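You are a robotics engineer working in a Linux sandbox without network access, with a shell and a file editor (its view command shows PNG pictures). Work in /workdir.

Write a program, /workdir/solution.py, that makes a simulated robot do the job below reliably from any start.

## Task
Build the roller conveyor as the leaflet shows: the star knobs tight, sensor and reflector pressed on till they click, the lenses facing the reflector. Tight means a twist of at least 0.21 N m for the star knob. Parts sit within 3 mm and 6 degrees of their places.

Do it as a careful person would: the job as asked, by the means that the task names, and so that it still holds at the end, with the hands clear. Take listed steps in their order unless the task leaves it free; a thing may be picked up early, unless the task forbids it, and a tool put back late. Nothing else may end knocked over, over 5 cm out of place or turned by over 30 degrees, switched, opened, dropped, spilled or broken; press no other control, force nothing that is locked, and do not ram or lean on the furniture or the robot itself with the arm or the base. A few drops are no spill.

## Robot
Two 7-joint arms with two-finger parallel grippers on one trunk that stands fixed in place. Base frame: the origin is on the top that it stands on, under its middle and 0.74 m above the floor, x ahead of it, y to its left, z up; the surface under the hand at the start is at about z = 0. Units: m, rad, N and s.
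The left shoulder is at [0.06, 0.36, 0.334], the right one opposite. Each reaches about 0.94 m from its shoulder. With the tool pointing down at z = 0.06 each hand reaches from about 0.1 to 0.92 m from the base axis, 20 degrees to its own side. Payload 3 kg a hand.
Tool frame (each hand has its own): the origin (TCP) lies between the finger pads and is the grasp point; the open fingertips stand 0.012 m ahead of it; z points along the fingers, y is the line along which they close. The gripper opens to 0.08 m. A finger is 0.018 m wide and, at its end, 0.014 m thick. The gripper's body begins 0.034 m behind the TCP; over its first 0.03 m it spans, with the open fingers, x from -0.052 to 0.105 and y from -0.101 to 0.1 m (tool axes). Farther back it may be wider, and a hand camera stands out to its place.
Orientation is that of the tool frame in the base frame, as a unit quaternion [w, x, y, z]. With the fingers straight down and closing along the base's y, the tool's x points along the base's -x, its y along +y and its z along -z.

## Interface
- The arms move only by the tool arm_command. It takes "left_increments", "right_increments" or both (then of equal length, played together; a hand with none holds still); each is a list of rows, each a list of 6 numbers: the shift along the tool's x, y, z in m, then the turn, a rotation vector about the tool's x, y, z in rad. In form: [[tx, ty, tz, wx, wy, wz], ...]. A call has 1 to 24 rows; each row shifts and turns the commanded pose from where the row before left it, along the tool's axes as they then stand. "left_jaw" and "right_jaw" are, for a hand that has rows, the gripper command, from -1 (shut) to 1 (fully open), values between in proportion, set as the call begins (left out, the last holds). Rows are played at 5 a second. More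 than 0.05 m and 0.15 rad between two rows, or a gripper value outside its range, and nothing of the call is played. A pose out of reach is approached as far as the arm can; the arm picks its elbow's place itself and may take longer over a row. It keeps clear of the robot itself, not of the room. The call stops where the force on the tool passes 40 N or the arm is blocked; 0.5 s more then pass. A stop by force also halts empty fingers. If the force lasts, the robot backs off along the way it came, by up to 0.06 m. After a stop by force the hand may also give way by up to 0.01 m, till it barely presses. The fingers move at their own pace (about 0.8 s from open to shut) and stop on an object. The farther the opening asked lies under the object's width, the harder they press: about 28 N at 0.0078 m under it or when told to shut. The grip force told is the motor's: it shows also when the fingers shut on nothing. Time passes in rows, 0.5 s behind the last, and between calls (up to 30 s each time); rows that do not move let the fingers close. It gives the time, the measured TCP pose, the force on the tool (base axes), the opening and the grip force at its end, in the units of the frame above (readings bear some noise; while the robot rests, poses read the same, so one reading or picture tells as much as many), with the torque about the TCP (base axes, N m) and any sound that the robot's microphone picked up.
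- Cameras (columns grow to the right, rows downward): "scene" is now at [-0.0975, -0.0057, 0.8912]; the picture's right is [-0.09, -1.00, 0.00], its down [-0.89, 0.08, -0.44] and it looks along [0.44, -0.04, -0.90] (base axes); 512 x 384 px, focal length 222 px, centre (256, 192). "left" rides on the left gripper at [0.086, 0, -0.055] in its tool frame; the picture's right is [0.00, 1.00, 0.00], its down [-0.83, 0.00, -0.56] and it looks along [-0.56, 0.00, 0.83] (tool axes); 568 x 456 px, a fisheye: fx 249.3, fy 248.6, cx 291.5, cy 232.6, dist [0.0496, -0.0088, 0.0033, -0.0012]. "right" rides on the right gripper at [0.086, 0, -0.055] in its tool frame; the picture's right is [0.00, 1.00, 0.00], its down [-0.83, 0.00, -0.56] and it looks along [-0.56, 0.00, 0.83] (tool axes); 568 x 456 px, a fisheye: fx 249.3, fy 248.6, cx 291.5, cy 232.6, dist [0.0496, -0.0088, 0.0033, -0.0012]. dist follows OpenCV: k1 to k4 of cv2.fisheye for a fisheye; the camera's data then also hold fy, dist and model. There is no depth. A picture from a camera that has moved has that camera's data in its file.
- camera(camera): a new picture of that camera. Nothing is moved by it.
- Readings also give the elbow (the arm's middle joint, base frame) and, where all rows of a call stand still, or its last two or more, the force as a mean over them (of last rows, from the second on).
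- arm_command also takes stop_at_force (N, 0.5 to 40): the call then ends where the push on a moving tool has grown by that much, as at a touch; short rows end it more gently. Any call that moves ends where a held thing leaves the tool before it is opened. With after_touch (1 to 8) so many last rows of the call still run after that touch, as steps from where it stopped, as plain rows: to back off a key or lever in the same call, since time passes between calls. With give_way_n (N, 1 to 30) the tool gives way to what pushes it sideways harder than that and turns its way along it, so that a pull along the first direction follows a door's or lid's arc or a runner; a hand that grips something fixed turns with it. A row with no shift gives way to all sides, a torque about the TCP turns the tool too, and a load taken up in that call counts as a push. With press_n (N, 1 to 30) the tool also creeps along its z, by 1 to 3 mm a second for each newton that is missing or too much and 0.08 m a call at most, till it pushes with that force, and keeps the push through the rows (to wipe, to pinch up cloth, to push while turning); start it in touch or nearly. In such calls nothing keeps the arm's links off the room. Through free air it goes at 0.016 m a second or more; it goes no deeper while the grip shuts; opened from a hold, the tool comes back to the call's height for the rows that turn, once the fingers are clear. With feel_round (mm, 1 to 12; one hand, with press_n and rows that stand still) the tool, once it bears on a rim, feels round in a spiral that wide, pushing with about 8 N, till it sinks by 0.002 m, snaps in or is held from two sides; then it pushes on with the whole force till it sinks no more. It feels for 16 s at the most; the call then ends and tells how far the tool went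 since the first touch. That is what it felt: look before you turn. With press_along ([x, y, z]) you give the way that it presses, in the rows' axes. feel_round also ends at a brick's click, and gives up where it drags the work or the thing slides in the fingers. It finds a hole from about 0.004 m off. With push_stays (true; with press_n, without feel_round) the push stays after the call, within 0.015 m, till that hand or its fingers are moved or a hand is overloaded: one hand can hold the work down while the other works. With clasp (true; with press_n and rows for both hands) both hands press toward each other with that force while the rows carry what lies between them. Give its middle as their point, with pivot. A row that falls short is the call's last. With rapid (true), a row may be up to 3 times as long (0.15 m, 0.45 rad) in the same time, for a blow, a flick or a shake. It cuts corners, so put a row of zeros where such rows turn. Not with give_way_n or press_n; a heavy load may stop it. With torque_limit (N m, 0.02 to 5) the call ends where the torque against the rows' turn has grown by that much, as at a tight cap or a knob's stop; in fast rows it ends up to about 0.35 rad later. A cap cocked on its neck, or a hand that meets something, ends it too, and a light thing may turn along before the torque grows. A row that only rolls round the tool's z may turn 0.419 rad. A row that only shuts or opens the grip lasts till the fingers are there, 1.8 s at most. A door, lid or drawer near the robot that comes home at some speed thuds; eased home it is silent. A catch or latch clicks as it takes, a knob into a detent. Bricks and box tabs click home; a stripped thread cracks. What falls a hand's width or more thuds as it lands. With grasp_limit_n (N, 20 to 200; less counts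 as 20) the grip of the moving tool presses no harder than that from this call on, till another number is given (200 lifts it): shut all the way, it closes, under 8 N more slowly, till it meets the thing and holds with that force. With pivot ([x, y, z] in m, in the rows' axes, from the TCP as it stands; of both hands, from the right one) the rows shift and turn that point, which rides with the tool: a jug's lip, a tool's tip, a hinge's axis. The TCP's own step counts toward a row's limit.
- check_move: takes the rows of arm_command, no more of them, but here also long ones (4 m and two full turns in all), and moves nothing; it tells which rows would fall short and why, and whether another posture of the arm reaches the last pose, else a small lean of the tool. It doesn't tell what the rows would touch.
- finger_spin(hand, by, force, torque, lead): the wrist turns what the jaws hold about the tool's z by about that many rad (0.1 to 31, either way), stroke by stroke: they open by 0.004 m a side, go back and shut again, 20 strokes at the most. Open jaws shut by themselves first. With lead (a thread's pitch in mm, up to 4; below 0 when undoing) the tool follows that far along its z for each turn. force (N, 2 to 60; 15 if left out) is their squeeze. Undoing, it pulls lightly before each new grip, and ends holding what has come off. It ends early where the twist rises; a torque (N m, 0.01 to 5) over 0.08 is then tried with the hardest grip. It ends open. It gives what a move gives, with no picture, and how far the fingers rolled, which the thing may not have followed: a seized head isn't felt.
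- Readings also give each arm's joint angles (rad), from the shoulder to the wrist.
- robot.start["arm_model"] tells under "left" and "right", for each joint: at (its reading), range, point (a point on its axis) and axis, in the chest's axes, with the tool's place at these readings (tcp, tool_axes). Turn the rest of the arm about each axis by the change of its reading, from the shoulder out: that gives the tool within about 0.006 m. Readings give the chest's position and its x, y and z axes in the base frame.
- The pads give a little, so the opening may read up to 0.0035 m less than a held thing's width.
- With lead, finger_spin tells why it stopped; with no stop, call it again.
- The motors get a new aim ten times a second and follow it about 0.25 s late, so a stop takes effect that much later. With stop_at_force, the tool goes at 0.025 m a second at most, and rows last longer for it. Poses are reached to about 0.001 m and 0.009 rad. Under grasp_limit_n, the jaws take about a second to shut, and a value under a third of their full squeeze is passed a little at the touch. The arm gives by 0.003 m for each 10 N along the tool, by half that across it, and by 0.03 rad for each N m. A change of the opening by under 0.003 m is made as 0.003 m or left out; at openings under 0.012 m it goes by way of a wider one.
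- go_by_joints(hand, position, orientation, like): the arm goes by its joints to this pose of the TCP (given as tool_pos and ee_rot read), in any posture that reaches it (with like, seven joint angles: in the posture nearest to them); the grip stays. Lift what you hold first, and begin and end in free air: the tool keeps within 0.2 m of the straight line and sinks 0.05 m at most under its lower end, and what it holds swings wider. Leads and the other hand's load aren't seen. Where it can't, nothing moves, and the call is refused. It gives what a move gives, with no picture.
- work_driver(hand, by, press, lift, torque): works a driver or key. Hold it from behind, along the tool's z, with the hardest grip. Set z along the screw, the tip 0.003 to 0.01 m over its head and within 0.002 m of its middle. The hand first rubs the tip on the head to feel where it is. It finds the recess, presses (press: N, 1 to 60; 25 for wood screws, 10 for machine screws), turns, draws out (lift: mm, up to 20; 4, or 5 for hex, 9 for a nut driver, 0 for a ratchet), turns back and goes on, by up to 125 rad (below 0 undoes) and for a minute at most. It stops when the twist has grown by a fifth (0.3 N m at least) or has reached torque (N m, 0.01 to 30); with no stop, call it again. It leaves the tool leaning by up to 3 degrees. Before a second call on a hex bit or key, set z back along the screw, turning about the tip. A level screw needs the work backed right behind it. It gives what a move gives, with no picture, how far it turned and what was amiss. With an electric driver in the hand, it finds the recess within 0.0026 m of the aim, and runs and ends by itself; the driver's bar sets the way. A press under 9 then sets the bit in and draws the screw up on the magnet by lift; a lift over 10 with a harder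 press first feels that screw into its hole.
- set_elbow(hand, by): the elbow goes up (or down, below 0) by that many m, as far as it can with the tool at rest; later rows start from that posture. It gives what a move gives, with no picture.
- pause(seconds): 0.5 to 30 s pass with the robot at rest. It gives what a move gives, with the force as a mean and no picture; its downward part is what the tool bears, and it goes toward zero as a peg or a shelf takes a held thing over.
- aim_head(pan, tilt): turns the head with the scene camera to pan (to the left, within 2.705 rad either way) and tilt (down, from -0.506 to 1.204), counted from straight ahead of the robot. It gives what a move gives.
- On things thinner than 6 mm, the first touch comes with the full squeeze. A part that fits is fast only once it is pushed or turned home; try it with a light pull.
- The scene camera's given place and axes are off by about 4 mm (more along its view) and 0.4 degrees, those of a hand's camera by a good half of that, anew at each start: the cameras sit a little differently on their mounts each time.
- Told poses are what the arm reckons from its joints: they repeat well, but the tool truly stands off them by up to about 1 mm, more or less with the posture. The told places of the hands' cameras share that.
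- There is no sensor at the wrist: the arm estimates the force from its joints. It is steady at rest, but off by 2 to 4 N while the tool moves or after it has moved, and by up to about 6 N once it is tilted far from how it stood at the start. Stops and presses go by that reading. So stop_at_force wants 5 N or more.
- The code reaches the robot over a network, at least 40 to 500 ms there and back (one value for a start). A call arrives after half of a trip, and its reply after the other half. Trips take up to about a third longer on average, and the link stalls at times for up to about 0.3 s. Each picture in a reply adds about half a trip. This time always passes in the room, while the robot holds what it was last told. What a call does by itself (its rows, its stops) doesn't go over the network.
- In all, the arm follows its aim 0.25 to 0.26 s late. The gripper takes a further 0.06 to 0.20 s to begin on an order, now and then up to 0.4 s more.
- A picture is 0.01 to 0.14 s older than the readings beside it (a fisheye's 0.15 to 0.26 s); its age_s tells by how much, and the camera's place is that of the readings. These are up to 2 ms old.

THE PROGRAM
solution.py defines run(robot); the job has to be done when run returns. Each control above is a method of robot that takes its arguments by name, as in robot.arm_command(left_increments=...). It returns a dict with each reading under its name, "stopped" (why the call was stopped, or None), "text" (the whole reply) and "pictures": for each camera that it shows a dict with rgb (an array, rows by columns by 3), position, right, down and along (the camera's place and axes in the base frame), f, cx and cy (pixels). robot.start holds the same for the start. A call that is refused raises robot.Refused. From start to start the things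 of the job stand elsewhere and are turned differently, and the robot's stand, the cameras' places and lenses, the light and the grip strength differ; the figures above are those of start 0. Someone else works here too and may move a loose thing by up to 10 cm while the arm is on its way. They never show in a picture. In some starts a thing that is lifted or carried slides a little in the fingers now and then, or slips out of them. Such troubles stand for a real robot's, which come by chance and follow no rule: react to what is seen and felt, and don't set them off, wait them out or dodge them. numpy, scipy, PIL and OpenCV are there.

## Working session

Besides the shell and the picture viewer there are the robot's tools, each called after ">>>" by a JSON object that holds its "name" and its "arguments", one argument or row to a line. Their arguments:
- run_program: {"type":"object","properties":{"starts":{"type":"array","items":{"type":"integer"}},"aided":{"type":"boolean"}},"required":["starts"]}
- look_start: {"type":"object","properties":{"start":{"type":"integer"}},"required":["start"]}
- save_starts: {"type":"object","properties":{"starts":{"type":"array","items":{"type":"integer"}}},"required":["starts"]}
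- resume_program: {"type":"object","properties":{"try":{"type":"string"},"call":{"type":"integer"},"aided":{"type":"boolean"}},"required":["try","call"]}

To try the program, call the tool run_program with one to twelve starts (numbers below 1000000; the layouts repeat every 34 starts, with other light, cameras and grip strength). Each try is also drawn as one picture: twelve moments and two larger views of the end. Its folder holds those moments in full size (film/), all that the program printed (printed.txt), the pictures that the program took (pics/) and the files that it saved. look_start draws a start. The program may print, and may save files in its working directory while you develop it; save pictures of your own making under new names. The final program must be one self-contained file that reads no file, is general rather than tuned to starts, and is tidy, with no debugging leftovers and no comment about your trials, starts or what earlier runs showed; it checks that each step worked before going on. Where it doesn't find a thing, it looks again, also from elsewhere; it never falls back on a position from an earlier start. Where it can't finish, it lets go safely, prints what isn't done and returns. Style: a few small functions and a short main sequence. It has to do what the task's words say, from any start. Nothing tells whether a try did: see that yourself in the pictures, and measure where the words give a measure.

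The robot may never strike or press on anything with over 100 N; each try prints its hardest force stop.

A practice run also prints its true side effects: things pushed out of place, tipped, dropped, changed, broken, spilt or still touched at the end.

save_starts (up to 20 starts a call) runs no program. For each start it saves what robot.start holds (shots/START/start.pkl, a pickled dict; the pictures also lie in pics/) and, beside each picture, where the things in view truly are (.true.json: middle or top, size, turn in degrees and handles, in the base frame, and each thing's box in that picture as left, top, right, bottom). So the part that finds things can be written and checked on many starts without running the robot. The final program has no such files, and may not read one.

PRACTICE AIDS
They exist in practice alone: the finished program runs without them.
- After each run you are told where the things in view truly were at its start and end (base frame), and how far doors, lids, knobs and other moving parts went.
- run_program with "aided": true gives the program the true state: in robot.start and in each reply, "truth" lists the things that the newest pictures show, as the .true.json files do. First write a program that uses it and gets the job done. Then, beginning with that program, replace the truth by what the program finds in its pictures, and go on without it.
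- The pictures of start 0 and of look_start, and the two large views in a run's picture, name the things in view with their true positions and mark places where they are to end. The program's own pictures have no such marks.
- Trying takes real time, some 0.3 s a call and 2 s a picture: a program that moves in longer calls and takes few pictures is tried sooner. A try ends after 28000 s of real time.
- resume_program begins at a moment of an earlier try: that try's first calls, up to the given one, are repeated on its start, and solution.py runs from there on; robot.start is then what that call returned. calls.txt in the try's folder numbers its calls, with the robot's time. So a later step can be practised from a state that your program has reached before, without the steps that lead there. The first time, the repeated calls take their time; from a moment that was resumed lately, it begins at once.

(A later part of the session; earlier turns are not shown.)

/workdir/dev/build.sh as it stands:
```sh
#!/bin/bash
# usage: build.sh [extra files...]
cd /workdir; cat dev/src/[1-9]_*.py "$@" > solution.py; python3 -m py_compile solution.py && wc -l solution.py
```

```bash
cd /workdir; cat dev/src/6_take.py
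```

```text
# ---------------------------------------------------------------- taking parts and setting them down

HOVER = 0.06
TABLE_EDGES = boxes((0, 800, 580, 700, 0, 20), (0, 800, -700, -580, 0, 20))


def spread_fingers(kind):
    return kind.width + 2 * kind.play


def tipped(kind, grasp, angle):
    """The pose in which a part touches the table when it is turned by some degrees round the line between the pads."""
    place = pose(turn=angle * DEG * grasp[:3, 1])
    return raised(place, -apply(place, kind.edges[:, 0])[:, 2].min())


def rights(kind, grasp):
    """Tells whether a hand with this grasp can right a part and still keep off the table."""
    after = tipped(kind, grasp, kind.righting) @ grasp
    return after[2, 2] < -0.4 and gap(after @ hand_boxes(spread_fingers(kind)), TABLE) > 1.5 * MM


@lru_cache(maxsize=None)
def grasps(kind):
    """Tool poses in a part's axes, as (cost, pose, pose once the fingers have squared the part)."""
    result, hand, pads = [], hand_boxes(spread_fingers(kind)), shift(z=-3 * MM) @ finger_boxes(kind.width - 3 * MM)
    tilts = [*product((0, -10, 10, -20, 20, -30, 30), (0, -5, 5, -9, 9, -13, 13)),
             *product((-38, 45, 55, 65), (0, -7, 7, -13, 13))]
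    for skew, offset, height, (pitch, roll) in product((0, -10, 10, -20, 20, 28) if kind is KNOB else (0,),
                                                       kind.offsets, kind.heights, tilts):
        square = pointing_down(-offset * MM, 0, height * MM) @ turn(y=pitch * DEG) @ shift(z=-4 * MM * (abs(pitch) > 30))
        rolled = square @ shift(z=7 * MM) @ turn(x=roll * DEG) @ shift(z=-7 * MM)
        grasp, square = turn(z=skew * DEG) @ rolled, rolled if kind is KNOB else square
        way_in = line([raised(grasp, 0.02), grasp], 0.005, 1)[:, None] @ hand
        if gap(way_in, kind.solids) > 1.2 * MM and gap(square @ pads, kind.solids) < 0:
            cost = (0.1 * kind.offsets.index(offset) + 0.2 * kind.heights.index(height)
                    + 0.07 * abs(skew) + 0.025 * abs(pitch) + 0.1 * abs(roll))
            if kind.righting and not rights(kind, square):
                cost += 6
            ways = [turn(z=2 * np.pi * k / kind.symmetry) for k in range(kind.symmetry)]
            result += [(cost, way @ grasp, way @ square) for way in ways]
    return result


def way_out(cell, thing):
    """The least level shift after which a thing can be lifted past the frame."""
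    for length, angle in product((0, 0.01, 0.02, 0.03, 0.045), np.array([0, 90, 180, 270, 45, 135, 225, 315]) * DEG):
        slide = shift(length * np.cos(angle), length * np.sin(angle))
        lift = line([slide @ thing.pose, raised(slide @ thing.pose, 0.07)], 0.01, 1)
        way = line([thing.pose, slide @ thing.pose], 0.004, 1)
        now = gap(thing.solids, cell.frame.solids)
        if (gap(lift[:, None] @ thing.kind.solids, cell.frame.solids) > 4 * MM
                and gap(way[:, None] @ thing.kind.solids, cell.solids(thing)) >= min(now, 0) - MM):
            return slide
    return np.eye(4)


def pinched(cell, thing):
    """A knob is a little higher than the gap under the rails, and jams if it stands partly under one."""
    under = cell.frame.pose @ boxes(*[(side * 65, side * 87, -196.5, 196.5, -60, -30) for side in (-1, 1)])
    return thing.kind is KNOB and gap(thing.solids, under) < -3 * MM


def firm(grasp, square):
    """Tells whether the pads lie flat on what they grasp."""
    return abs(grasp[2, 1]) < 0.01 and norm(difference(grasp, square)[3:]) < 11 * DEG


def tightness(kind, path, obstacles):
    """The cost of the open hand's coming near things on a path."""
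    room = gap(line(path, 0.012, 1)[:, None] @ hand_boxes(spread_fingers(kind)), obstacles, 8 * MM)
    return 2 * (1 - room / (8 * MM)) ** 2 + 4 * (room < MM) if room > -MM else np.inf


def awkwardness(arm, path):
    """The cost of an arm's following a path."""
    entries = arm.entries(path)
    shunned = sum(norm(difference(path[0], bad) * LEVER) < 0.04 for bad in arm.shunned)
    if not entries or not any(arm.outlets(np.array([joints for joints, _ in entries[:16]]), path[0])):
        return np.inf
    return max(entries[0][1] - 0.5, 0) + 2 * shunned


def rank_targets(arm, kind, grip, targets, obstacles):
    """The targets at which an arm can put a part that it holds with this grip, as (cost, target), the best first."""
    def costs(tool):
        yield 0.2 * abs(heading(tool @ turn(y=np.pi)))
        yield tightness(kind, [raised(tool, 0.05), tool], obstacles)
        yield awkwardness(arm, [raised(tool, 0.04), tool])

    return ranked((target, costs(target @ inv(grip))) for target in targets)


def turnable(kind, grip):
    """A knob can be screwed on only if it is held along the tool's axis."""
    return kind is not KNOB or grip[2, 2] < -0.997


def choose(cell, things, targets):
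    """The thing, the arm and the grasp that suit best, if possible so that it can go straight to a target."""
    kind, known = things[0].kind, {}
    slides = {thing: way_out(cell, thing) for thing in things}
    around = {thing: cell.obstacles(thing) for thing in things}

    def once(key, function):
        if key not in known:
            known[key] = function()
        return known[key]

    def onward(thing, arm, grip):
        return min(least(rank_targets(arm, kind, grip, targets, around[thing])), 3) if turnable(kind, grip) else 3

    def costs(thing, arm, cost, grasp, square):
        yield cost + 0.2 * arm.parked
        yield 3 * (once(thing, lambda: pinched(cell, thing)) and not firm(grasp, square))
        tool, slide = thing.pose @ grasp, slides[thing]
        yield 0.3 * (arm.side * tool[1, 3] < -0.1) + apart(tool, (targets or [tool])[0])
        path = [raised(tool, HOVER), tool, slide @ tool, raised(slide @ tool, HOVER)]
        yield once((thing, grasp.tobytes()), lambda: tightness(kind, path, around[thing]))
        yield 0.5 * hidden((raised(tool, 0.03) @ arm.mount)[:3, 3], raised(thing.pose, kind.half[2])[None, :3, 3], around[thing])[0]
        if targets:
            yield once((arm, square.tobytes()), lambda: onward(thing, arm, inv(square)))
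        yield once((thing, arm, grasp[:3, :3].tobytes()), lambda: awkwardness(arm, path))
        room = gap(tool @ hand_boxes(spread_fingers(kind)), SHOULDERS)
        if room < 0.014:
            yield 200 * (0.014 - room)
            yield 0 if arm.allowed(tool) else np.inf

    options = ranked(((thing, arm, grasp, square, slides[thing]), costs(thing, arm, cost, grasp, square))
                     for cost, grasp, square in grasps(kind) for thing in things for arm in cell.arms)
    return next((option for _, option in options), None)


def look_at(cell, point, bearing, slant=1):
    """A close picture of a point from a bearing (slant 0: from above) by the hand that gets there best, or None."""
    def costs(arm, cost, tool):
        yield cost + 0.5 * arm.parked + 0.2 * abs(heading(tool @ turn(y=np.pi)))
        camera = tool @ arm.mount
        sight = apply(inv(camera), point)
        screens = np.concatenate([tool @ finger_boxes(arm.opening), tool @ HAND, ROBOT_BODY, cell.leaflet.solids])
        in_view = sight[2] > 0.62 * norm(sight) and not hidden(camera[:3, 3], point[None], screens)[0]
        yield 0 if in_view and arm.clearance(tool[None]) > 0.012 else np.inf
        yield awkwardness(arm, [tool])

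    tools = [(0.3 * abs(aside) + abs(pitch) + 10 * (distance - 0.1),
              shift(*point) @ turn(z=bearing) @ shift(slant * distance, 0, distance) @ pointing_down(0, 0, 0, np.pi + aside)
              @ turn(y=pitch) @ shift(-0.086, 0, 0.055))
             for aside, pitch, distance in product(np.linspace(-1.5, 1.5, 7), (0, -0.4, 0.4), (0.11, 0.15))]
    for _, (arm, tool) in islice(ranked(((arm, tool), costs(arm, cost, tool)) for cost, tool in tools for arm in cell.arms), 2):
        cell.use(arm)
        with suppress(NoWay):
            return views_from(arm, [tool])[0]
    return None


def confirm(cell, thing, views, doubt):
    """Measures a lying thing anew in those views in which it is not hidden."""
    blockers, outline = cell.solids(thing), apply(thing.pose, thing.kind.edges[:, 0])
    views = [view for view in views if np.mean(view.sharpness(outline, blockers) > 0) > 0.3]
    if views:
        starts = beside(thing.pose if thing.perched else cell.resting(thing.kind, thing.pose),
                        (0, -2.5, 2.5) if doubt > 2 else (0,))
        place, share = fit(views, thing.kind, starts, (doubt, doubt, 0.7, 0.5, 0.5, doubt), blockers,
                           (2 + 2 * doubt, 4, 3, 2, 1.5))
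        if share < 0.22:
            raise Trouble(f'the {thing.kind.name} is no longer where it was')
        thing.pose = place


def examine(cell, thing):
    """Looks closely how a fallen part lies now; returns it as it is found."""
    part, point = next(kind for kind in STOCK if kind.name == thing.kind.name), thing.pose[:3, 3]
    sights = (3.1, 0.1), (2.3, 1), (-2.3, 1), (1, 1), (-1, 1)
    views = [*islice(filter(None, (look_at(cell, point, *sight) for sight in sights)), 3)]
    cell.things.remove(thing)
    kinds, area = [part, *FALLEN.get(part, [])], np.repeat(point[:2], 2) + np.array([-1, 1, -1, 1]) * (0.03 + part.half.max())
    known = [Thing(kind, cell.resting(kind, thing.pose)) for kind in kinds if not thing.perched]
    floors = np.maximum(point[2] - thing.kind.height + np.array([-8, 0, 8]) * MM, MM) if thing.perched else [0]
    for found in views and cell.find(kinds, views, 1, known, area, floors=floors):
        cell.things.append(found)
        return found
    raise Trouble(f'the fallen {part.name} is no longer where it was')


def views_round(cell, thing):
    """Yields close pictures of a thing from one side after another, and measures it anew in each."""
    for view in filter(None, (look_at(cell, thing.pose[:3, 3], np.pi + aside) for aside in (0, 1, -1, 2, -2, 3))):
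        confirm(cell, thing, [view], 3)
        yield view


def inverted(cell, thing, view):
    """Tells by the dark socket in its foot whether a sensor or reflector is noted end over end; None if no end shows."""
    body = thing.pose @ turn(y=-thing.kind.righting * DEG)
    eye = apply(inv(body), view.camera[:3, 3])
    points = apply(body, np.c_[np.vstack([circle(1.5), circle(7)]), np.full(64, 18 * np.sign(eye[2]))] * MM)
    if abs(eye[2]) - 18 * MM < 0.4 * norm(eye) or not view.sharpness(points, cell.solids(thing)).all():
        return None
    middle, rim = np.median(view.sample(view.pixels(apply(inv(view.camera), points.reshape(2, -1, 3)))).sum(2), axis=1)
    return (middle < 0.66 * rim) == (eye[2] > 0)


def find_foot(cell, thing):
    """Looks at a lying sensor or reflector and turns its pose so that righting it brings its foot down."""
    for view in views_round(cell, thing):
        wrong = inverted(cell, thing, view)
        if wrong is not None:
            thing.pose = thing.pose @ turn(z=wrong * np.pi)
            return


def possible_fronts(cell, thing, view):
    """The quarter turns that may bring a part's x to its front, where the lenses are. The reflector has two fronts."""
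    count = 4 if thing.kind is SENSOR else 2
    fronts, lenses = set(range(count)), np.mgrid[10:11, -2:3:2, 1:13:1.5].reshape(3, -1).T * MM
    for k in range(4):
        face = thing.pose @ turn(z=k * np.pi / 2)
        eye, points = apply(inv(face), view.camera[:3, 3]), apply(face, lenses)
        if eye[0] > 0.25 * norm(eye) and view.sharpness(points, cell.solids(thing)).all():
            fronts = fronts & {k % count} if view.colour('lens', points[None]).mean() > 0.3 else fronts - {k % count}
    return fronts


def find_front(cell, thing):
    """Looks at a standing sensor or reflector and turns its pose so that x points out of its front."""
    views, fronts = [], {0, 1, 2, 3}
    for view in views_round(cell, thing):
        if inverted(cell, thing, view):
            thing.kind = HEADLONG[thing.kind]
            return
        views.append(view)
        fronts &= possible_fronts(cell, thing, view)
        if len(fronts) < 2:
            break
    if len(fronts) not in (1, 2):
        raise Trouble(f'the front of the {thing.kind.name} is not to be seen')
    faces = [thing.pose @ turn(z=k * np.pi / 2) for k in fronts]
    thing.pose = fit(views, thing.kind, faces, (1, 1, 0.5, 0.5, 0.5, 2), cell.solids(thing))[0]
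    if thing.kind is REFLECTOR and (inv(cell.frame.pose) @ thing.pose)[0, 0] < 0:
        thing.pose = thing.pose @ turn(z=np.pi)


def inspect(arm, view):
    """Measures how the held thing sits in the fingers, also after it has slid in them."""
    kind = arm.held.kind
    if not arm.holds():
        raise Trouble(f'the {kind.name} is not in the fingers')
    start = arm.pose @ arm.grip
    place, share = fit([view], kind, beside(start), (0.5, 0.4, 0.05, 0.05, 0.05, 0.3), NOTHING)
    sag = 5 if kind.half[0] > 0.05 else 0.5
    slid, slid_share = fit([view], kind, [start], (4, 0.5, 3, 0.5, sag, 0.5), NOTHING, (16, 12, 8, 6, 4, 3, 2, 1.5))
    if slid_share > share + 0.12:
        place, share = slid, slid_share
    arm.held.pose, arm.grip = place, inv(arm.pose) @ place


def clear_around(cell, thing):
    """Moves a loose part out of the way that keeps the hands from a thing."""
    others = [other for kind in (GUIDE, KNOB, SENSOR, REFLECTOR, END_STOP) for other in cell.loose(kind)
              if other is not thing and gap(other.solids, thing.solids, 0.2) < 0.12]
    for other in sorted(others, key=lambda other: gap(other.solids, thing.solids, 0.2))[:3]:
        cell.things.remove(other)
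        helps = choose(cell, [thing], [])
        cell.things.append(other)
        if helps and choose(cell, [other], []):
            set_down(cell, take(cell, [other], []))
            return
    raise Trouble(f'no hand gets at the {thing.kind.name}')


def approach(cell, things, targets):
    """Brings an open hand over the thing that suits best; returns what was chosen."""
    for _ in range(6):
        choice = choose(cell, things, targets)
        if choice is None:
            clear_around(cell, things[0])
            continue
        thing, arm, grasp, _, slide = choice
        tool = thing.pose @ grasp
        cell.use(arm)
        arm.set_fingers(spread_fingers(thing.kind))
        with suppress(NoWay):
            arm.travel([raised(tool, HOVER), tool, slide @ tool, raised(slide @ tool, HOVER)])
            return choice
    raise Trouble(f'no arm finds a way to the {things[0].kind.name}')


def grasp_one(cell, things, targets):
    """Shuts a hand on one of the things; returns the arm and the way by which to lift."""
    thing, arm, grasp, square, slide = approach(cell, things, targets)
    views = [arm.look()]
    confirm(cell, thing, views, 3)
    depth = thing.kind.half[2] - grasp[2, 3] + 0.012
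    arm.move(thing.pose @ raised(grasp, depth + 0.012), rest=1)
    views.append(arm.look())
    confirm(cell, thing, views[1:], 1.5)
    confirm(cell, thing, views, 1)
    tool = thing.pose @ grasp
    arm.command([thing.pose @ raised(grasp, depth + 0.004), tool], stop_at_force=12)
    if apart(arm.pose, tool) > 3 * MM:
        arm.shunned.append(raised(tool, HOVER))
        raise Trouble(f'the fingers do not get round the {thing.kind.name}')
    arm.set_fingers(0)
    arm.held, arm.grip = thing, inv(square if arm.width < thing.kind.width + 0.4 * MM else grasp)
    if not arm.holds():
        raise Trouble(f'the fingers missed the {thing.kind.name}')
    return arm, [slide @ tool, raised(slide @ tool, 0.05)]


def take(cell, things, targets):
    """Picks one of the things up and returns the arm that holds it."""
    arm, lift = grasp_one(cell, things, targets)
    arm.move(*lift, rest=1)
    inspect(arm, arm.look())
    return arm


def carry(arm, ranking, height):
    """Brings the held thing to a height over the first target to which there is a way; returns that target."""
    for _, target in ranking:
        tool = target @ inv(arm.grip)
        with suppress(NoWay):
            arm.travel([raised(tool, height), tool])
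            return target
    return None


def release(arm, height=0.05):
    thing = arm.held
    thing.pose, arm.held = arm.pose @ arm.grip, None
    arm.set_fingers(spread_fingers(thing.kind))
    arm.move(raised(arm.aim, height), rest=1)


def set_down(cell, arm):
    """Puts the held thing on a free spot of the table, where a hand gets at it well; a fallen one more upright."""
    thing, kind = arm.held, arm.held.kind
    now, others = arm.pose @ arm.grip, np.concatenate([cell.solids(thing), cell.large_obstacles()[1:], TABLE_EDGES])
    around = boxes((-45, 45, -45, 45, 10, 20), (-100, 100, -100, 100, 42, 110))
    angle = kind.righting * rights(kind, inv(arm.grip))
    stance = tipped(kind, inv(arm.grip), angle)
    grips = [arm.grip] if angle == kind.righting else [arm.grip, inv(min(grasps(kind), key=lambda entry: entry[0])[1])]

    def costs(place):
        spot = place @ stance
        yield norm(difference(now, spot) * LEVER)
        yield 40 * max(0.33 - np.hypot(spot[0, 3] - 0.06, abs(spot[1, 3]) - 0.36), 0)
        room = gap(spot @ kind.solids, others, 0.06)
        yield 20 * (0.06 - room) + (gap(place @ around, others) < 0) if room > 0.02 else np.inf
        yield from (least(rank_targets(arm, kind, grip, [spot], cell.obstacles(thing))) for grip in grips)

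    places = [shift(x, y) @ turn(z=heading(now) + k * np.pi / 2)
              for x, y, k in product(np.arange(0.2, 0.63, 0.03), np.arange(-0.51, 0.52, 0.03), range(4))]
    spots = ranked((place @ stance, costs(place)) for place in places)
    spot = carry(arm, islice(spots, 0, 12, 3), 0.04)
    if spot is None:
        raise Trouble(f'there is no free spot for the {kind.name}')
    arm.move(raised(spot @ inv(arm.grip), 0.02))
    arm.command([raised(spot @ inv(arm.grip), -1.5 * MM)], step=0.002, stop_at_force=6)
    release(arm)
    thing.pose, thing.perched = spot, False


def stand_up(cell, thing):
    """Turns a part step by step till it stands upright with its front known; returns it as it then is."""
    for _ in range(8):
        if thing.kind.righting:
            thing = examine(cell, thing)
        if thing.kind in (SENSOR, REFLECTOR):
            find_front(cell, thing)
        elif thing.kind in FALLEN[SENSOR] + FALLEN[REFLECTOR]:
            find_foot(cell, thing)
        if not thing.kind.righting:
            return thing
        set_down(cell, take(cell, [thing], []))
    raise Trouble(f'the {thing.kind.name} does not get upright')


def fetch(cell, things, targets, height):
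    """Brings one of the things to a height over one of the targets, if need be with a new grip; returns arm and target."""
    for _ in range(3):
        arm = take(cell, [stand_up(cell, things[0]), *things[1:]], targets)
        things, kind = [arm.held], arm.held.kind
        if turnable(kind, arm.grip):
            target = carry(arm, rank_targets(arm, kind, arm.grip, targets, cell.obstacles(arm.held)), height)
            if target is not None:
                return arm, target
        set_down(cell, arm)
    raise Trouble(f'no grip on the {kind.name} suits its place')


def let_go(cell):
    """Frees the working hand after a mishap: what it still holds is set down, then it opens and rises."""
    arm = min(cell.arms, key=lambda arm: arm.parked)
    if arm.holds():
        try:
            arm.move(raised(arm.aim, 0.04), stop_at_force=12)
            set_down(cell, arm)
        except Trouble:
            arm.command([at_height(arm.aim, 0.013)], stop_at_force=8)
    arm.held = None
    arm.set_fingers(max(arm.opening, arm.width + 0.008))
    arm.command([at_height(arm.aim, max(arm.aim[2, 3], 0.15))])
```

```bash
cd /workdir; cat dev/src/7_fit.py dev/src/8_main.py
```

```text
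# ---------------------------------------------------------------- fitting the parts

TIGHT = 0.38  # N m: the twist that a star knob is given, with a margin for the reading's error
PITCH = 0.001
THREAD_TURNS = 6
LOBE = np.pi / 3
ROUND_KNOB = 0.04  # the opening at which the fingers pass round a knob
MOST_PUSH = 0.04  # by which the leaflet may be moved


def aligned(cell, arm, target):
    """Where the held thing's target lies for this arm, from one picture of both the thing and the frame."""
    view = arm.look()
    inspect(arm, view)
    frame, share = fit([view], FRAME, [cell.frame.pose], (1.5, 1.5, 0.7, 0.15, 0.15, 0.25), cell.solids(cell.frame))
    return frame @ inv(cell.frame.pose) @ target if share > 0.4 else target


def feel_in(arm):
    """Feels round for the seat; tells whether the held thing sank into it or is caught in it."""
    before = arm.pose
    reply = arm.press(8, rest=2, feel_round=2.5)
    return 'sank' in (reply['stopped'] or '') or norm((arm.pose - before)[:2, 3]) < MM


def lower(cell, arm, target, depth, left):
    """Lowers the held thing into its seat of some depth till no more than `left` remains; returns the seat.

    A knob's thread takes so little of its stud that the feel counts for more than the height.
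    """
    kind = arm.held.kind
    for _ in range(3):
        arm.move(raised(aligned(cell, arm, target) @ inv(arm.grip), depth + 0.003), rest=1, stop_at_force=10)
        seat = aligned(cell, arm, target)
        tool = seat @ inv(arm.grip)
        arm.command([raised(tool, depth + 0.001), raised(tool, -0.002)], step=0.002, stop_at_force=8)
        felt = arm.holds() and arm.pose[2, 3] - tool[2, 3] > left and feel_in(arm)
        if not arm.holds():
            raise Trouble(f'the {kind.name} has left the fingers')
        if arm.pose[2, 3] - tool[2, 3] < left + 0.003 * (felt and kind is KNOB):
            return seat
        arm.move(at_height(arm.aim, tool[2, 3] + depth + 0.012), rest=1)
    raise Trouble(f'the {kind.name} does not go in')


def press_on(cell, arm, seat):
    """Pushes the sensor or reflector down on its peg till it clicks, if it faces the right way."""
    arm.held.pose = seat
    if 0 not in possible_fronts(cell, arm.held, arm.look()):
        raise Trouble(f'the {arm.held.kind.name} faces the wrong way')
    for push in (15, 24, 30):
        arm.press(push, rest=10)
        if 'snap' in cell.heard or 'click' in cell.heard:
            return
    raise Trouble(f'the {arm.held.kind.name} does not click')


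def roll_range(arm, tool):
    """How far back and on the hand is free to roll from a pose, in whole lobes of a knob."""
    def free(angle):
        poses = line([tool, tool @ turn(z=angle / 2), tool @ turn(z=angle)], 1, 0.15)
        room = gap(poses[:, None] @ hand_boxes(ROUND_KNOB), arm.cell.obstacles(arm.held))
        joints = arm.track(arm.joints[None], poses)
        return room > 3 * MM and arm.strain(joints)[0] < np.inf and np.minimum(joints - arm.low, arm.high - joints)[0, -1, 6] > 0.1

    back, on = (next(k for k in (3, 2, 1, 0) if k == 0 or free(sign * k * LOBE)) for sign in (-1, 1))
    if back + on == 0:
        raise Trouble('the hand has no room to turn the star knob')
    while back + on > 4:
        back, on = (back - 1, on) if back > on else (back, on - 1)
    return -back * LOBE, on * LOBE


def roll_open(arm, centre, start, end):
    """Lets a knob go and rolls the hand round it."""
    arm.set_fingers(ROUND_KNOB)
    arm.reckon()
    first, *rest = (centre @ turn(z=angle) for angle in np.linspace(start, end, 3))
    arm.move(*line([arm.aim, first], 1, 0.13)[1:], *rest, angle=0.4)


def screw_on(cell, arm, seat):
    """Turns a knob that is started on its stud, stroke by stroke, till three strokes in a row find it tight."""
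    centre = pointing_down(*seat[:2, 3], seat[2, 3] + 0.011, heading(seat @ inv(arm.grip) @ turn(y=np.pi)))
    back, on = roll_range(arm, centre)
    turned, stops, end = 0.0, 0, 0.0
    while stops < 3:
        if turned > THREAD_TURNS + 4:
            raise Trouble('the star knob does not get tight')
        start = end - LOBE * np.floor((end - back + 0.1) / LOBE)
        roll_open(arm, raised(centre, PITCH * max(THREAD_TURNS - turned, 0)), end, start)
        arm.set_fingers(0)
        if not arm.holds():
            raise Trouble('the star knob has left its stud')
        before, goals = arm.pose, [arm.aim @ turn(z=share * (on - start)) for share in (0.5, 1)]
        stroke = partial(arm.press, 6) if turned < 1 else arm.command
        pace = 0.08 if stops else 0.2 if turned > THREAD_TURNS - 1.5 else 0.4
        stopped = stroke(goals, angle=pace, torque_limit=TIGHT)['stopped']
        angle = (difference(before, arm.pose)[5] + 0.5) % (2 * np.pi) - 0.5
        if angle > 2:
            centre[:2, 3] = (before + arm.pose)[:2, 3] / 2
        stops = 1 + stops * (angle < 0.4) if stopped else 0
        end, turned = start + angle, turned + max(angle, 0.1) / (2 * np.pi)
    roll_open(arm, centre, end, end - LOBE * round(end / LOBE))
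    arm.grip = inv(centre) @ raised(centre, -0.011) @ turn(y=np.pi)


def in_place(thing, target):
    return apart(thing.pose, target) < 2.8 * MM and thing.pose[2, 2] > np.cos(4 * DEG)


def sits(cell, thing, target, views):
    """Tells whether a thing that was let go shows in its place, and notes where it is."""
    kind, blockers = thing.kind, cell.solids(thing)
    expected = shift(*target[:3, 3]) @ turn(z=heading(thing.pose))
    place, share = fit(views, kind, beside(expected), (1, 1, 0.3, 0.2, 0.2, 1), blockers)
    astray, astray_share = fit(views, kind, [thing.pose, raised(thing.pose, 0.006)], (3, 3, 4, 4, 4, 4), blockers,
                               (12, 8, 6, 4, 3, 2, 1.5))
    thing.pose = astray if astray_share > share + 0.12 else place
    return max(share, astray_share) > 0.35 and in_place(thing, target)


def check_seat(cell, arm, thing, target):
    """Looks whether a thing sits in its place, in doubt also from another side."""
    views = [arm.look()]
    if not sits(cell, thing, target, views):
        bearing = np.arctan2(*(views[0].camera - target)[1::-1, 3]) + 1.2
        views += filter(None, [look_at(cell, target[:3, 3], bearing)])
        if not sits(cell, thing, target, views):
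            raise Trouble(f'the {thing.kind.name} does not sit in its place')
    thing.fitted = True


def left_behind(cell, kind, target, depth):
    """The part that an earlier attempt has left in or on its seat, if there is one."""
    views = [*filter(None, (look_at(cell, target[:3, 3], bearing) for bearing in (2.5, -2.5)))]
    starts = [raised(target, height) @ turn(z=guess * DEG)
              for height in np.linspace(0, depth, 4) for guess in (kind.guesses if kind is KNOB else [0])]
    place, share = fit(views, kind, starts, (2, 2, 2, 2, 2, 5), cell.solids(), (8, 6, 4, 3, 2, 1.5))
    colour, _, top = kind.looks[0]
    if share > 0.42 and max(view.colour(colour, apply(place, top)[None]).mean() for view in views) > 0.5:
        cell.things.append(Thing(kind, place, perched=True))
        return cell.things[-1]
    return None


def strayed(cell, kind, views):
    """The part that has fallen onto the frame or against other things, if there is one."""
    for thing in cell.find([kind, *FALLEN.get(kind, [])], views, 2, floors=PERCHES):
        cell.things.append(thing)
        with suppress(Trouble):
            return examine(cell, thing)
    return None


def clear_frame(cell):
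    """Takes parts that lie inside the frame out of it before the rollers shut them in."""
    inside = cell.frame.pose @ boxes((-50, 50, -185, 185, -60, -30))
    for thing in list(cell.things):
        if thing.kind in STOCK and not thing.fitted and gap(thing.solids, inside) < 0:
            set_down(cell, take(cell, [thing], []))


def work_loose(cell, knob):
    """Walks a pinched knob out from under the rail by twisting it to and fro."""
    arm = grasp_one(cell, [knob], [])[0]
    start, way = arm.aim, 1.2 * way_out(cell, knob)[:3, 3]

    def twisted(angle, share):
        return shift(*share * way) @ knob.pose @ turn(z=angle) @ inv(knob.pose) @ start

    angle = max((0.35, -0.35), key=lambda angle: gap(twisted(angle, 0) @ hand_boxes(KNOB.width), cell.frame.solids))
    count = round(norm(way) / (2 * MM))
    for k in range(count):
        arm.command([twisted(angle, (k + 0.5) / count), twisted(0, (k + 1) / count)], rest=2)
    release(arm)


def free_knobs(cell):
    stuck = [knob for knob in cell.loose(KNOB) if pinched(cell, knob)]
    if stuck:
        work_loose(cell, stuck[0])
        look_again(cell, 0)


def make_room(cell):
    """Slides the leaflet back a little if it leans where the hand has to work over the far rail."""
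    find_leaflet(cell)
    spots = [(26, 18, 90), *[(y, 37, yaw) for y in STUDS for yaw in (-30, 30)]]
    hands = np.array([cell.frame.pose @ pointing_down(RAIL_MIDDLE * MM, y * MM, z * MM, yaw * DEG) @ hand_boxes(0.04)
                      for y, z, yaw in spots])
    leaflet, spare = cell.leaflet, MOST_PUSH - cell.pushed
    if gap(hands, leaflet.solids) > 3 * MM or spare < 5 * MM:
        return
    way = next((way for way in np.arange(0.01, spare, 0.005)
                if gap(hands, leaflet.pose @ shift(way) @ LEAFLET.solids) > 8 * MM), spare)
    before, after = (leaflet.pose @ pointing_down(x, 0, 0.076) @ turn(y=-25 * DEG) for x in (0.017, 0.027 + way))
    arm = min(cell.arms, key=lambda arm: awkwardness(arm, [before, after]) + 0.2 * arm.parked)
    cell.use(arm)
    arm.set_fingers(OPEN)
    arm.travel([raised(before, 0.04), before, after])
    arm.command([before, after], stop_at_force=12)
    cell.pushed += way
    arm.move(before, raised(before, 0.04))
    find_leaflet(cell)


# ---------------------------------------------------------------- the job

@dataclass
class Step:
    name: str
    kind: Kind
    place: tuple  # x, y, z in mm and the turn in degrees, in the frame's axes
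    depth: float  # of its seat
    left: float = 0.003  # of that depth, at most, when the part is laid in
    fasten: callable = None
    prepare: callable = None

    def targets(self, frame):
        ways = 1 if self.fasten is press_on else self.kind.symmetry
        return [frame @ shift(*np.array(self.place[:3]) * MM) @ turn(z=(self.place[3] + 360 * k / ways) * DEG)
                for k in range(ways)]


STEPS = [
    Step('drive roller', DRIVE_ROLLER, (0, NOTCHES[0], -8.5, 0), 0.012, prepare=clear_frame),
    *[Step(f'steel roller {k}', STEEL_ROLLER, (0, NOTCHES[k], -8.5, 0), 0.012, prepare=clear_frame) for k in range(1, 7)],
    Step('far side guide', GUIDE, (RAIL_MIDDLE, 26, 8, 90), 0.028, prepare=make_room),
    Step('near side guide', GUIDE, (-RAIL_MIDDLE, 26, 8, 90), 0.028),
    *[Step(f'star knob {k + 1}', KNOB, (x, y, 27.5, 0), 0.012, 0.0069, screw_on, free_knobs)
      for k, (y, x) in enumerate(product(STUDS, (RAIL_MIDDLE, -RAIL_MIDDLE)))],
    Step('light sensor', SENSOR, (RAIL_MIDDLE, PEG, 18, 180), 0.011, 0.008, press_on),
    Step('reflector', REFLECTOR, (-RAIL_MIDDLE, PEG, 18, 0), 0.011, 0.008, press_on),
    Step('end stop', END_STOP, (0, SLOT, -1, 0), 0.024)]


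def put_in(cell, step, things):
    """Fetches one of the things and lowers it into its seat; returns the arm and the seat."""
    if not things:
        raise Trouble(f'no loose {step.kind.name} is to be seen')
    arm, target = fetch(cell, things, step.targets(cell.frame.pose), step.depth + 0.015)
    cell.heard = ''
    return arm, lower(cell, arm, target, step.depth, step.left)


def carry_out(cell, step, views):
    """Fits a part; after a mishap, with new views of the table, first one that is missing there."""
    if step.prepare:
        step.prepare(cell)
    target, found = step.targets(cell.frame.pose)[0], None
    if views and cell.lacking(step.kind):
        found = left_behind(cell, step.kind, target, step.depth) or strayed(cell, step.kind, views)
    at_seat = found and found.kind is step.kind and norm((found.pose - target)[:2, 3]) < 5 * MM
    if at_seat and step.kind is KNOB:
        arm, seat = grasp_one(cell, [found], [])[0], upright(found.pose, target[2, 3])
    elif at_seat and in_place(found, target):
        found.fitted = True
        return
    else:
        arm, seat = put_in(cell, step, [found] if found else cell.loose(step.kind) or cell.fallen(step.kind)[:1])
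    thing = arm.held
    if step.fasten:
        step.fasten(cell, arm, seat)
    release(arm)
    check_seat(cell, arm, thing, seat)


def install(cell, step):
    """Carries a step out; after a mishap it lets go, looks the table over and tries again."""
    for attempt in range(7):
        try:
            return carry_out(cell, step, look_again(cell, attempt) if attempt else [])
        except Trouble as trouble:
            print(f'{step.name}: {trouble}')
            let_go(cell)
    raise Trouble(f'gave up on the {step.name}')


def run(robot):
    cell, open_steps = Cell(robot), list(STEPS)
    try:
        survey(cell)
        while open_steps:
            install(cell, open_steps[0])
            open_steps.pop(0)
    except Trouble as trouble:
        print(f'Stopped: {trouble}. Not done: {", ".join(step.name for step in open_steps)}.')
    for arm in cell.arms:
        with suppress(Trouble):
            arm.move(at_height(arm.aim, max(arm.aim[2, 3], 0.25)))
            cell.make_way(cell.other(arm))
```

```bash
cd /workdir; cat dev/src/4_arm.py
```

```text
# ---------------------------------------------------------------- arms

OPEN = 0.08
LEVER = np.array([1, 1, 1, 0.1, 0.1, 0.1])  # weighs a turn against a shift
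HAND = boxes((-18, 18, -103, 103, -55, -34), (-27, 27, -104, 104, -115, -55), (-54, -26, -19, 19, -86, -40),
             (20, 90, -6, 6, -98, -64), (-45, 45, -45, 45, -200, -100))
CAMERA = pose((0.094, 0, -0.066), (0, -34 * DEG, 0)) @ boxes((-13, 13, -18, 18, -15, 15))
ROBOT_BODY = boxes((-250, 95, -35, 35, 0, 125), (-75, 75, -65, 65, 0, 80), (-250, 25, -35, 35, 0, 1000),
                   (-20, 125, 295, 425, 0, 400), (-20, 125, -425, -295, 0, 400))
SHOULDERS = np.concatenate([shift(0.06, y) @ turn(z=k * np.pi / 8) @ boxes((-94, 94, -19, 19, 0, 380))
                            for y in (0.36, -0.36) for k in range(8)])  # the robot lets no hand come nearer
TABLE, WALL = boxes((-500, 1500, -1500, 1500, -100, 0)), boxes((770, 900, -1500, 1500, 0, 1000))
KEEP_OUT = np.concatenate([TABLE, WALL, SHOULDERS])


def finger_boxes(opening):
    y = opening / 2 / MM
    return boxes(*[(-x, x, side * (y + inner), side * (y + outer), low, high) for side in (1, -1)
                   for x, inner, outer, low, high in ((9, 0, 15, -7, 12), (10, 4, 17.5, -12, -7), (10, 7, 21, -19, -12),
                                                      (11, 7, 27, -34, -19))])


@lru_cache(maxsize=None)
def hand_boxes(opening):
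    return np.concatenate([finger_boxes(opening), HAND, CAMERA])


def link_centres(points):
    """The centres of balls that cover an arm from the upper arm to the wrist, from the points on its joints' axes."""
    shoulder, upper, elbow, wrist, flange = (points[:, k] for k in (0, 2, 3, 4, 6))
    return np.stack([(shoulder + 2 * upper) / 3, upper, elbow, (2 * elbow + wrist) / 3, (elbow + 2 * wrist) / 3,
                     wrist, (wrist + flange) / 2], 1)


class Arm:
    """One arm: its kinematics, its commanded pose and its camera's mount."""

    def __init__(self, cell, name):
        self.cell, self.name, self.side = cell, name, 1 if name == 'left' else -1
        model = cell.robot.start['arm_model'][name]
        chest = np.array(cell.robot.start['chest position'])
        self.zero, (self.low, self.high) = np.array(model['at']), np.array(model['range']).T
        self.points = np.array(model['point']) + chest
        self.axes = np.array(model['axis']) / norm(model['axis'], axis=1)[:, None]
        self.twists = np.zeros((7, 4, 4))
        self.twists[:, :3, :3] = np.cross(np.eye(3), self.axes[:, None])
        self.twists[:, :3, 3] = np.cross(self.points, self.axes)
        self.tool = shift(*(model['tcp'] + chest))
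        self.tool[:3, :3] = Rotation.from_matrix(np.array(model['tool_axes']).T).as_matrix()
        self.aim, self.agreed = self.pose, 1
        self.opening, self.held, self.grip = OPEN, None, None
        self.mount = inv(self.pose) @ told_camera(cell.robot.start['pictures'][name])
        self.parked, self.shunned = False, []
        self.rest()

    def reading(self, key):
        return np.array(self.cell.state[f'{self.name}_{key}'])

    @property
    def pose(self):
        return pose(self.reading('tool_pos'), Rotation.from_quat(np.roll(self.reading('ee_rot'), -1)).as_rotvec())

    @property
    def joints(self):
        return self.reading('joint angles')

    @property
    def width(self):
        return float(self.reading('width'))

    def holds(self):
        return bool(self.held) and abs(self.width - self.held.kind.width) < 4 * MM

    def look(self):
        picture = self.cell.robot.camera(camera=self.name)['pictures'][self.name]
        hand = np.concatenate([finger_boxes(self.width), HAND])
        return View(picture, self.pose @ self.mount, self.pose @ hand)

    def chain(self, joints):
        """For rows of joint angles: the tool poses, and a point on and the direction of each joint's axis."""
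        moved, points, axes = np.tile(np.eye(4), (len(joints), 1, 1)), [], []
        for twist, point, axis, angle in zip(self.twists, self.points, self.axes, (joints - self.zero).T):
            points.append(moved[:, :3, :3] @ point + moved[:, :3, 3])
            axes.append(moved[:, :3, :3] @ axis)
            angle = angle[:, None, None]
            moved = moved @ (np.eye(4) + np.sin(angle) * twist + (1 - np.cos(angle)) * (twist @ twist))
        return moved @ self.tool, np.stack(points, 1), np.stack(axes, 1)

    def step_toward(self, joints, goal, damping):
        """One least-squares step of the joints toward a tool pose, and how far off they were."""
        tools, points, axes = self.chain(joints)
        spin = Rotation.from_matrix(goal[:3, :3] @ tools[:, :3, :3].transpose(0, 2, 1)).as_rotvec()
        error = np.c_[goal[:3, 3] - tools[:, :3, 3], spin]
        rates = np.concatenate([np.cross(axes, tools[:, None, :3, 3] - points), axes], 2)
        step = rates @ np.linalg.solve(rates.transpose(0, 2, 1) @ rates + damping * np.eye(6), error[..., None])
        return step[..., 0], norm(error, axis=1)

    def postures(self, goal):
        """Joint angles that reach a tool pose, spread over all ways of holding the elbow and the wrist."""
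        low, high = np.array([[-2, -1.2, -1.8, 1.2, -2.2, -0.3, -3.5], [2, 1.2, 1.8, 3, 2.2, 1.6, 2]])
        joints = np.vstack([self.joints, np.random.default_rng(0).uniform(low, high, (80, 7))])
        for _ in range(28):
            step, error = self.step_toward(joints, goal, 2e-4)
            step /= np.maximum(1, abs(step).max(1, keepdims=True) / 0.6)
            joints = np.clip(joints + step, self.low + 0.06, self.high - 0.06)
        return joints[(error < 1e-3) & (abs(joints[:, 4]) < 1.9)]

    def track(self, joints, poses):
        """The joint angles that each given posture passes through when the tool follows the poses."""
        tracks = []
        for goal in poses:
            for _ in range(2):
                joints = joints + self.step_toward(joints, goal, 1e-5)[0]
            tracks.append(joints)
        return np.stack(tracks, 1)

    def rest(self):
        """Notes where the links and the hand stand while the other arm works."""
        self.links = np.vstack([self.points[1] + (0, 0, 0.04), *link_centres(self.chain(self.joints[None])[1])])
        self.solids = np.concatenate([[shift(*centre) @ boxes((-65, 65) * 3)[0] for centre in self.links[1:]],
                                      self.pose @ hand_boxes(self.opening)])

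    def room(self, joints):
        """For rows of joint angles: how far the arm is from coming too near the other arm, a large thing or itself."""
        _, points, axes = self.chain(joints)
        balls = link_centres(points)
        between = norm(balls[:, :, None] - self.cell.other(self).links, axis=3).min(2)
        wrist = points[:, 5] - self.side * 0.085 * axes[:, 5] - points[:, 1]
        fold = norm(wrist - np.clip((wrist * axes[:, 1]).sum(1, keepdims=True), -0.075, 0.075) * axes[:, 1], axis=1)
        around = np.minimum(point_gaps(balls, self.cell.large_obstacles()) - 0.075, between - 0.21)
        return np.minimum(around.min(1), 2 * (fold - 0.14))

    def strain(self, tracks):
        """How awkward each joint track is: infinite where it passes a limit or a link comes too near something."""
        spare, joints = np.minimum(tracks - self.low, self.high - tracks).min(1), tracks.reshape(-1, 7)
        room = self.room(joints).reshape(len(tracks), -1).min(1)
        elbow = self.chain(joints)[1][:, 3, 2].reshape(len(tracks), -1).min(1)
        jumps = abs(np.diff(tracks, axis=1)).max((1, 2), initial=0)
        cost = ((np.maximum(0.35 - spare, 0) ** 2).sum(1) * 10 + np.maximum(0.06 - room, 0) * 20
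                + np.maximum(0.6 - elbow, 0) * 6 + np.maximum(jumps - 0.2, 0) * 5)
        least_spare = min(0.03, np.minimum(self.joints - self.low, self.high - self.joints).min() - 0.02)
        least_room = min(0, self.room(self.joints[None])[0] - 0.005)
        return np.where((spare.min(1) > least_spare) & (room > least_room) & (jumps < 0.6), cost, np.inf)

    def entries(self, waypoints):
        """Postures at the first waypoint from which the tool can follow the rest, with their strain, best first."""
        joints = self.postures(waypoints[0])
        if not len(joints):
            return []
        strain = self.strain(self.track(joints, line(waypoints, 0.025, 0.15)))
        order = np.argsort(strain + 0.08 * norm(joints - self.joints, axis=1))
        return [(joints[k], strain[k]) for k in order if strain[k] < 3.3]

    def load(self):
        """Boxes round the hand and what it holds, in the tool's axes."""
        held = [self.grip @ self.held.kind.solids] if self.held else []
        return np.concatenate([hand_boxes(self.opening), *held])

    def clearance(self, poses):
        return gap(poses[:, None] @ self.load(), np.concatenate([self.cell.obstacles(self.held), self.cell.other(self).solids]))

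    def command(self, goals, step=0.04, angle=0.13, rest=0, opening=None, **options):
        """Moves the tool on straight lines through the goals and returns the reply."""
        poses = line([self.aim, *goals], step, angle)
        rows = [difference(a, b).round(6).tolist() for a, b in zip(poses, poses[1:])] + [[0.0] * 6] * rest
        if opening is not None:
            self.opening = min(opening, OPEN)
            options[f'{self.name}_jaw'] = 2 * self.opening / OPEN - 1
        for first in range(0, len(rows), 24):
            reply = self.cell.do('arm_command', **{f'{self.name}_increments': rows[first:first + 24]}, **options)
            if reply['stopped'] or 'out of reach' in reply['text']:
                break
        self.aim = poses[-1]
        if 'now the measured one' in (reply['stopped'] or '') or 'out of reach' in reply['text']:
            self.aim, self.agreed = self.pose, 1
        elif reply['stopped']:
            self.aim, self.agreed = min(line(poses, 0.0003, 0.005), key=lambda on: norm(difference(on, self.pose) * LEVER)), 2
        return reply

    def reckon(self):
        """Keeps the commanded pose in step with the readings, which scatter a little round it in free air."""
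        error = difference(self.aim, self.pose)
        self.agreed = 1 if norm(error[:3]) > 2 * MM or norm(error[3:]) > 0.015 else min(self.agreed + 1, 6)
        self.aim = self.aim @ pose(error[:3] / self.agreed, error[3:] / self.agreed)

    def press(self, force, goals=(), **options):
        """Pushes straight down with a force while the tool moves through the goals; returns the reply."""
        reply = self.command(goals, press_n=force, press_along=(-self.aim[2, :3]).tolist(), **options)
        self.aim, self.agreed = at_height(self.aim, self.pose[2, 3]), 0
        return reply

    def move(self, *goals, **options):
        """A move through free air that has to arrive; if it ends a little short without a touch, the rest is done slowly."""
        stopped = self.command(goals, **options)['stopped'] or ''
        self.reckon()
        if 'force' not in stopped and 'left the tool' not in stopped and 4 * MM < apart(self.pose, goals[-1]) < 0.05:
            stopped = self.command(goals[-1:], step=0.005, stop_at_force=12)['stopped']
            self.reckon()
        if stopped or apart(self.pose, goals[-1]) > 8 * MM:
            self.shunned.append(self.pose)
            raise Trouble(f'the {self.name} hand was held up: {stopped or "it fell short"}')

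    def verdict(self, waypoints):
        """What the robot says to a move through the waypoints."""
        poses = line([self.aim, *waypoints], 1, 1)
        rows = [difference(a, b).round(6).tolist() for a, b in zip(poses, poses[1:])]
        return self.cell.robot.check_move(**{f'{self.name}_increments': rows})['text']

    def in_reach(self, waypoints):
        return 'every row is in reach' in self.verdict(waypoints)

    def allowed(self, tool):
        """Asks the robot whether any posture takes the tool to a pose."""
        self.cell.make_way(self)
        verdict = self.verdict([tool])
        return 'every row is in reach' in verdict or 'another posture' in verdict

    def clear(self, way):
        """Tells whether the hand keeps clear of things on a way, or where its ends are tight, not much tighter."""
        now, ends = self.clearance(self.aim[None]), self.clearance(np.array([way[0], way[-1]]))
        return self.clearance(line(way, 0.012, 0.1)) >= min(8 * MM, now / 2, now - MM, max(ends / 2, 0))

    def follow(self, way, path, limit=np.inf):
        """Goes by a way to the start of a path, if it is clear and the arm can do both, under a strain, and get away."""
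        if not self.clear([self.aim, *way, path[0]]):
            return False
        lead = self.track(self.joints[None], line([self.aim, *way, path[0]], 0.025, 0.15))
        tracks = np.concatenate([lead, self.track(lead[:, -1], line(path, 0.025, 0.15))], 1)
        if not (self.strain(tracks)[0] < limit and any(self.outlets(lead[:, -1], path[0])) and self.in_reach([*way, *path])):
            return False
        self.move(*way, path[0], rest=1)
        return True

    def glide(self, path, limit):
        """Goes to the start of a path on straight lines, as low as is clear."""
        start, end = self.aim, path[0]
        heights = sorted({max(height, start[2, 3], end[2, 3]) for height in (0.0, 0.14, 0.18, 0.24, 0.32)})
        ways = [[at_height(start, height), at_height(end, height)] for height in heights] + [[]]
        return any(self.follow(way, path, limit) for way in ways)

    def outlets(self, postures, start):
        """The poses in free air to which postures can draw back from a pose, as (cost, index, pose, joints)."""
        for pull, height in product((0, 0.3, 0.6, 1), (0.2, 0.28, 0.36)):
            gate = at_height(shift(*pull * ((0.38, 0.0) - start[:2, 3])) @ start, max(height, start[2, 3]))
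            if self.clearance(gate[None]) > 0.02 and self.clear([start, gate]):
                tracks = self.track(postures, line([start, gate], 0.025, 0.15))
                for index, strain in enumerate(self.strain(tracks)):
                    if strain < np.inf:
                        yield strain + apart(start, gate), index, gate, tracks[index, -1]

    def swing(self, joints, goal):
        """Changes to a posture by the joints; tells whether it got there."""
        try:
            reply = self.cell.do('go_by_joints', hand=self.name, position=goal[:3, 3].tolist(), like=joints.tolist(),
                                 orientation=np.roll(Rotation.from_matrix(goal[:3, :3]).as_quat(), 1).tolist())
        except NoWay:
            return False
        self.aim, self.agreed = goal, 5
        self.reckon()
        if reply['stopped']:
            raise Trouble(f'the {self.name} hand was held up: {reply["stopped"]}')
        return True

    def change_posture(self, entries, path):
        """Draws back into free air, swings to the posture of one of the entries and goes to the start of the path."""
        def costs(cost, first, second):
            yield cost + 0.08 * norm(second - first)
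            way = np.linspace(first, second, 40)
            tools = self.chain(way)[0]
            places = tools[:, :3, 3]
            chord = np.linspace(places[0], places[-1], 40)
            direct = norm(places[:, None] - chord, axis=2).min(1).max() < 0.18
            high = places[0, 2] > 0.19 and places[:, 2].min() > chord[:, 2].min() - 0.04
            level = not self.held or tools[:, 2, 2].max() < -0.4
            clear = direct and high and level and self.clearance(tools) > 0.02 and self.room(way).min() > 0
            yield 0 if clear else np.inf

        inlets = list(self.outlets(np.array([joints for joints, _ in entries]), path[0]))
        for _ in range(4):
            outlets = [(0, 0, None, self.joints), *self.outlets(self.joints[None], self.aim)]
            options = [((out, gate, second, index), costs(leave + enter + entries[index][1], first, second))
                       for leave, _, out, first in outlets for enter, index, gate, second in inlets]
            for _, (out, gate, joints, index) in islice(ranked(options), 12):
                if out is None or self.follow([], [out]):
                    if self.swing(joints, gate) and self.follow([], path):
                        return True
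                    inlets = [inlet for inlet in inlets if norm(inlet[3] - joints) > 0.5]
                    break
        return False

    def cornered(self):
        return not any(self.in_reach([gate]) for _, _, gate, _ in self.outlets(self.joints[None], self.aim))

    def unwind(self):
        """Eases the arm's posture by the small move that helps most."""
        def costs(goal):
            joints = self.track(self.joints[None], line([self.aim, goal], 0.02, 0.15))[:, -1:]
            yield self.strain(joints)[0] + 10 * max(0.2 - goal[2, 3], 0)
            yield 0 if self.clear([self.aim, goal]) and self.in_reach([goal]) else np.inf

        steps, spins = (0, 0.03, -0.03), [(0, 0, 0), *0.3 * np.eye(3), *-0.3 * np.eye(3)]
        goals = [shift(x, y, z) @ self.aim @ turn(*spin) for x, y, z, spin in product(steps, steps, steps[:2], spins)]
        for _, goal in islice(ranked((goal, costs(goal)) for goal in goals[1:]), 1):
            self.command([goal], stop_at_force=15)
            self.reckon()

    def reach(self, path):
        """Tries to get to the start of a path: as the arm stands if that is easy, else by way of another posture."""
        if self.glide(path, 0.6):
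            return True
        entries = self.entries(path)[:16]
        eased = entries and (self.glide(path, entries[0][1] + 0.5) or self.change_posture(entries, path))
        return eased or self.glide(path, np.inf)

    def travel(self, path):
        """Brings the tool to the first pose of a path, in a posture from which it can follow the rest."""
        for _ in range(5):
            if self.reach(path):
                return
            if not self.cornered():
                break
            self.unwind()
        self.shunned.append(path[0])
        raise NoWay(f'the {self.name} arm finds no way to {path[0][:3, 3].round(3)}')

    def park(self):
        self.travel([pointing_down(0.36, self.side * 0.72, 0.38, self.side * 0.7)])
        self.parked = True
        self.rest()

    def set_fingers(self, opening):
        if not opening or self.held or abs(opening - self.opening) > MM:
            self.command([], rest=1, opening=opening)
        self.opening = self.width
```

```bash
cd /workdir; dev/build.sh dev/m_drop.py dev/debug.py
```

```text
1945 solution.py
```

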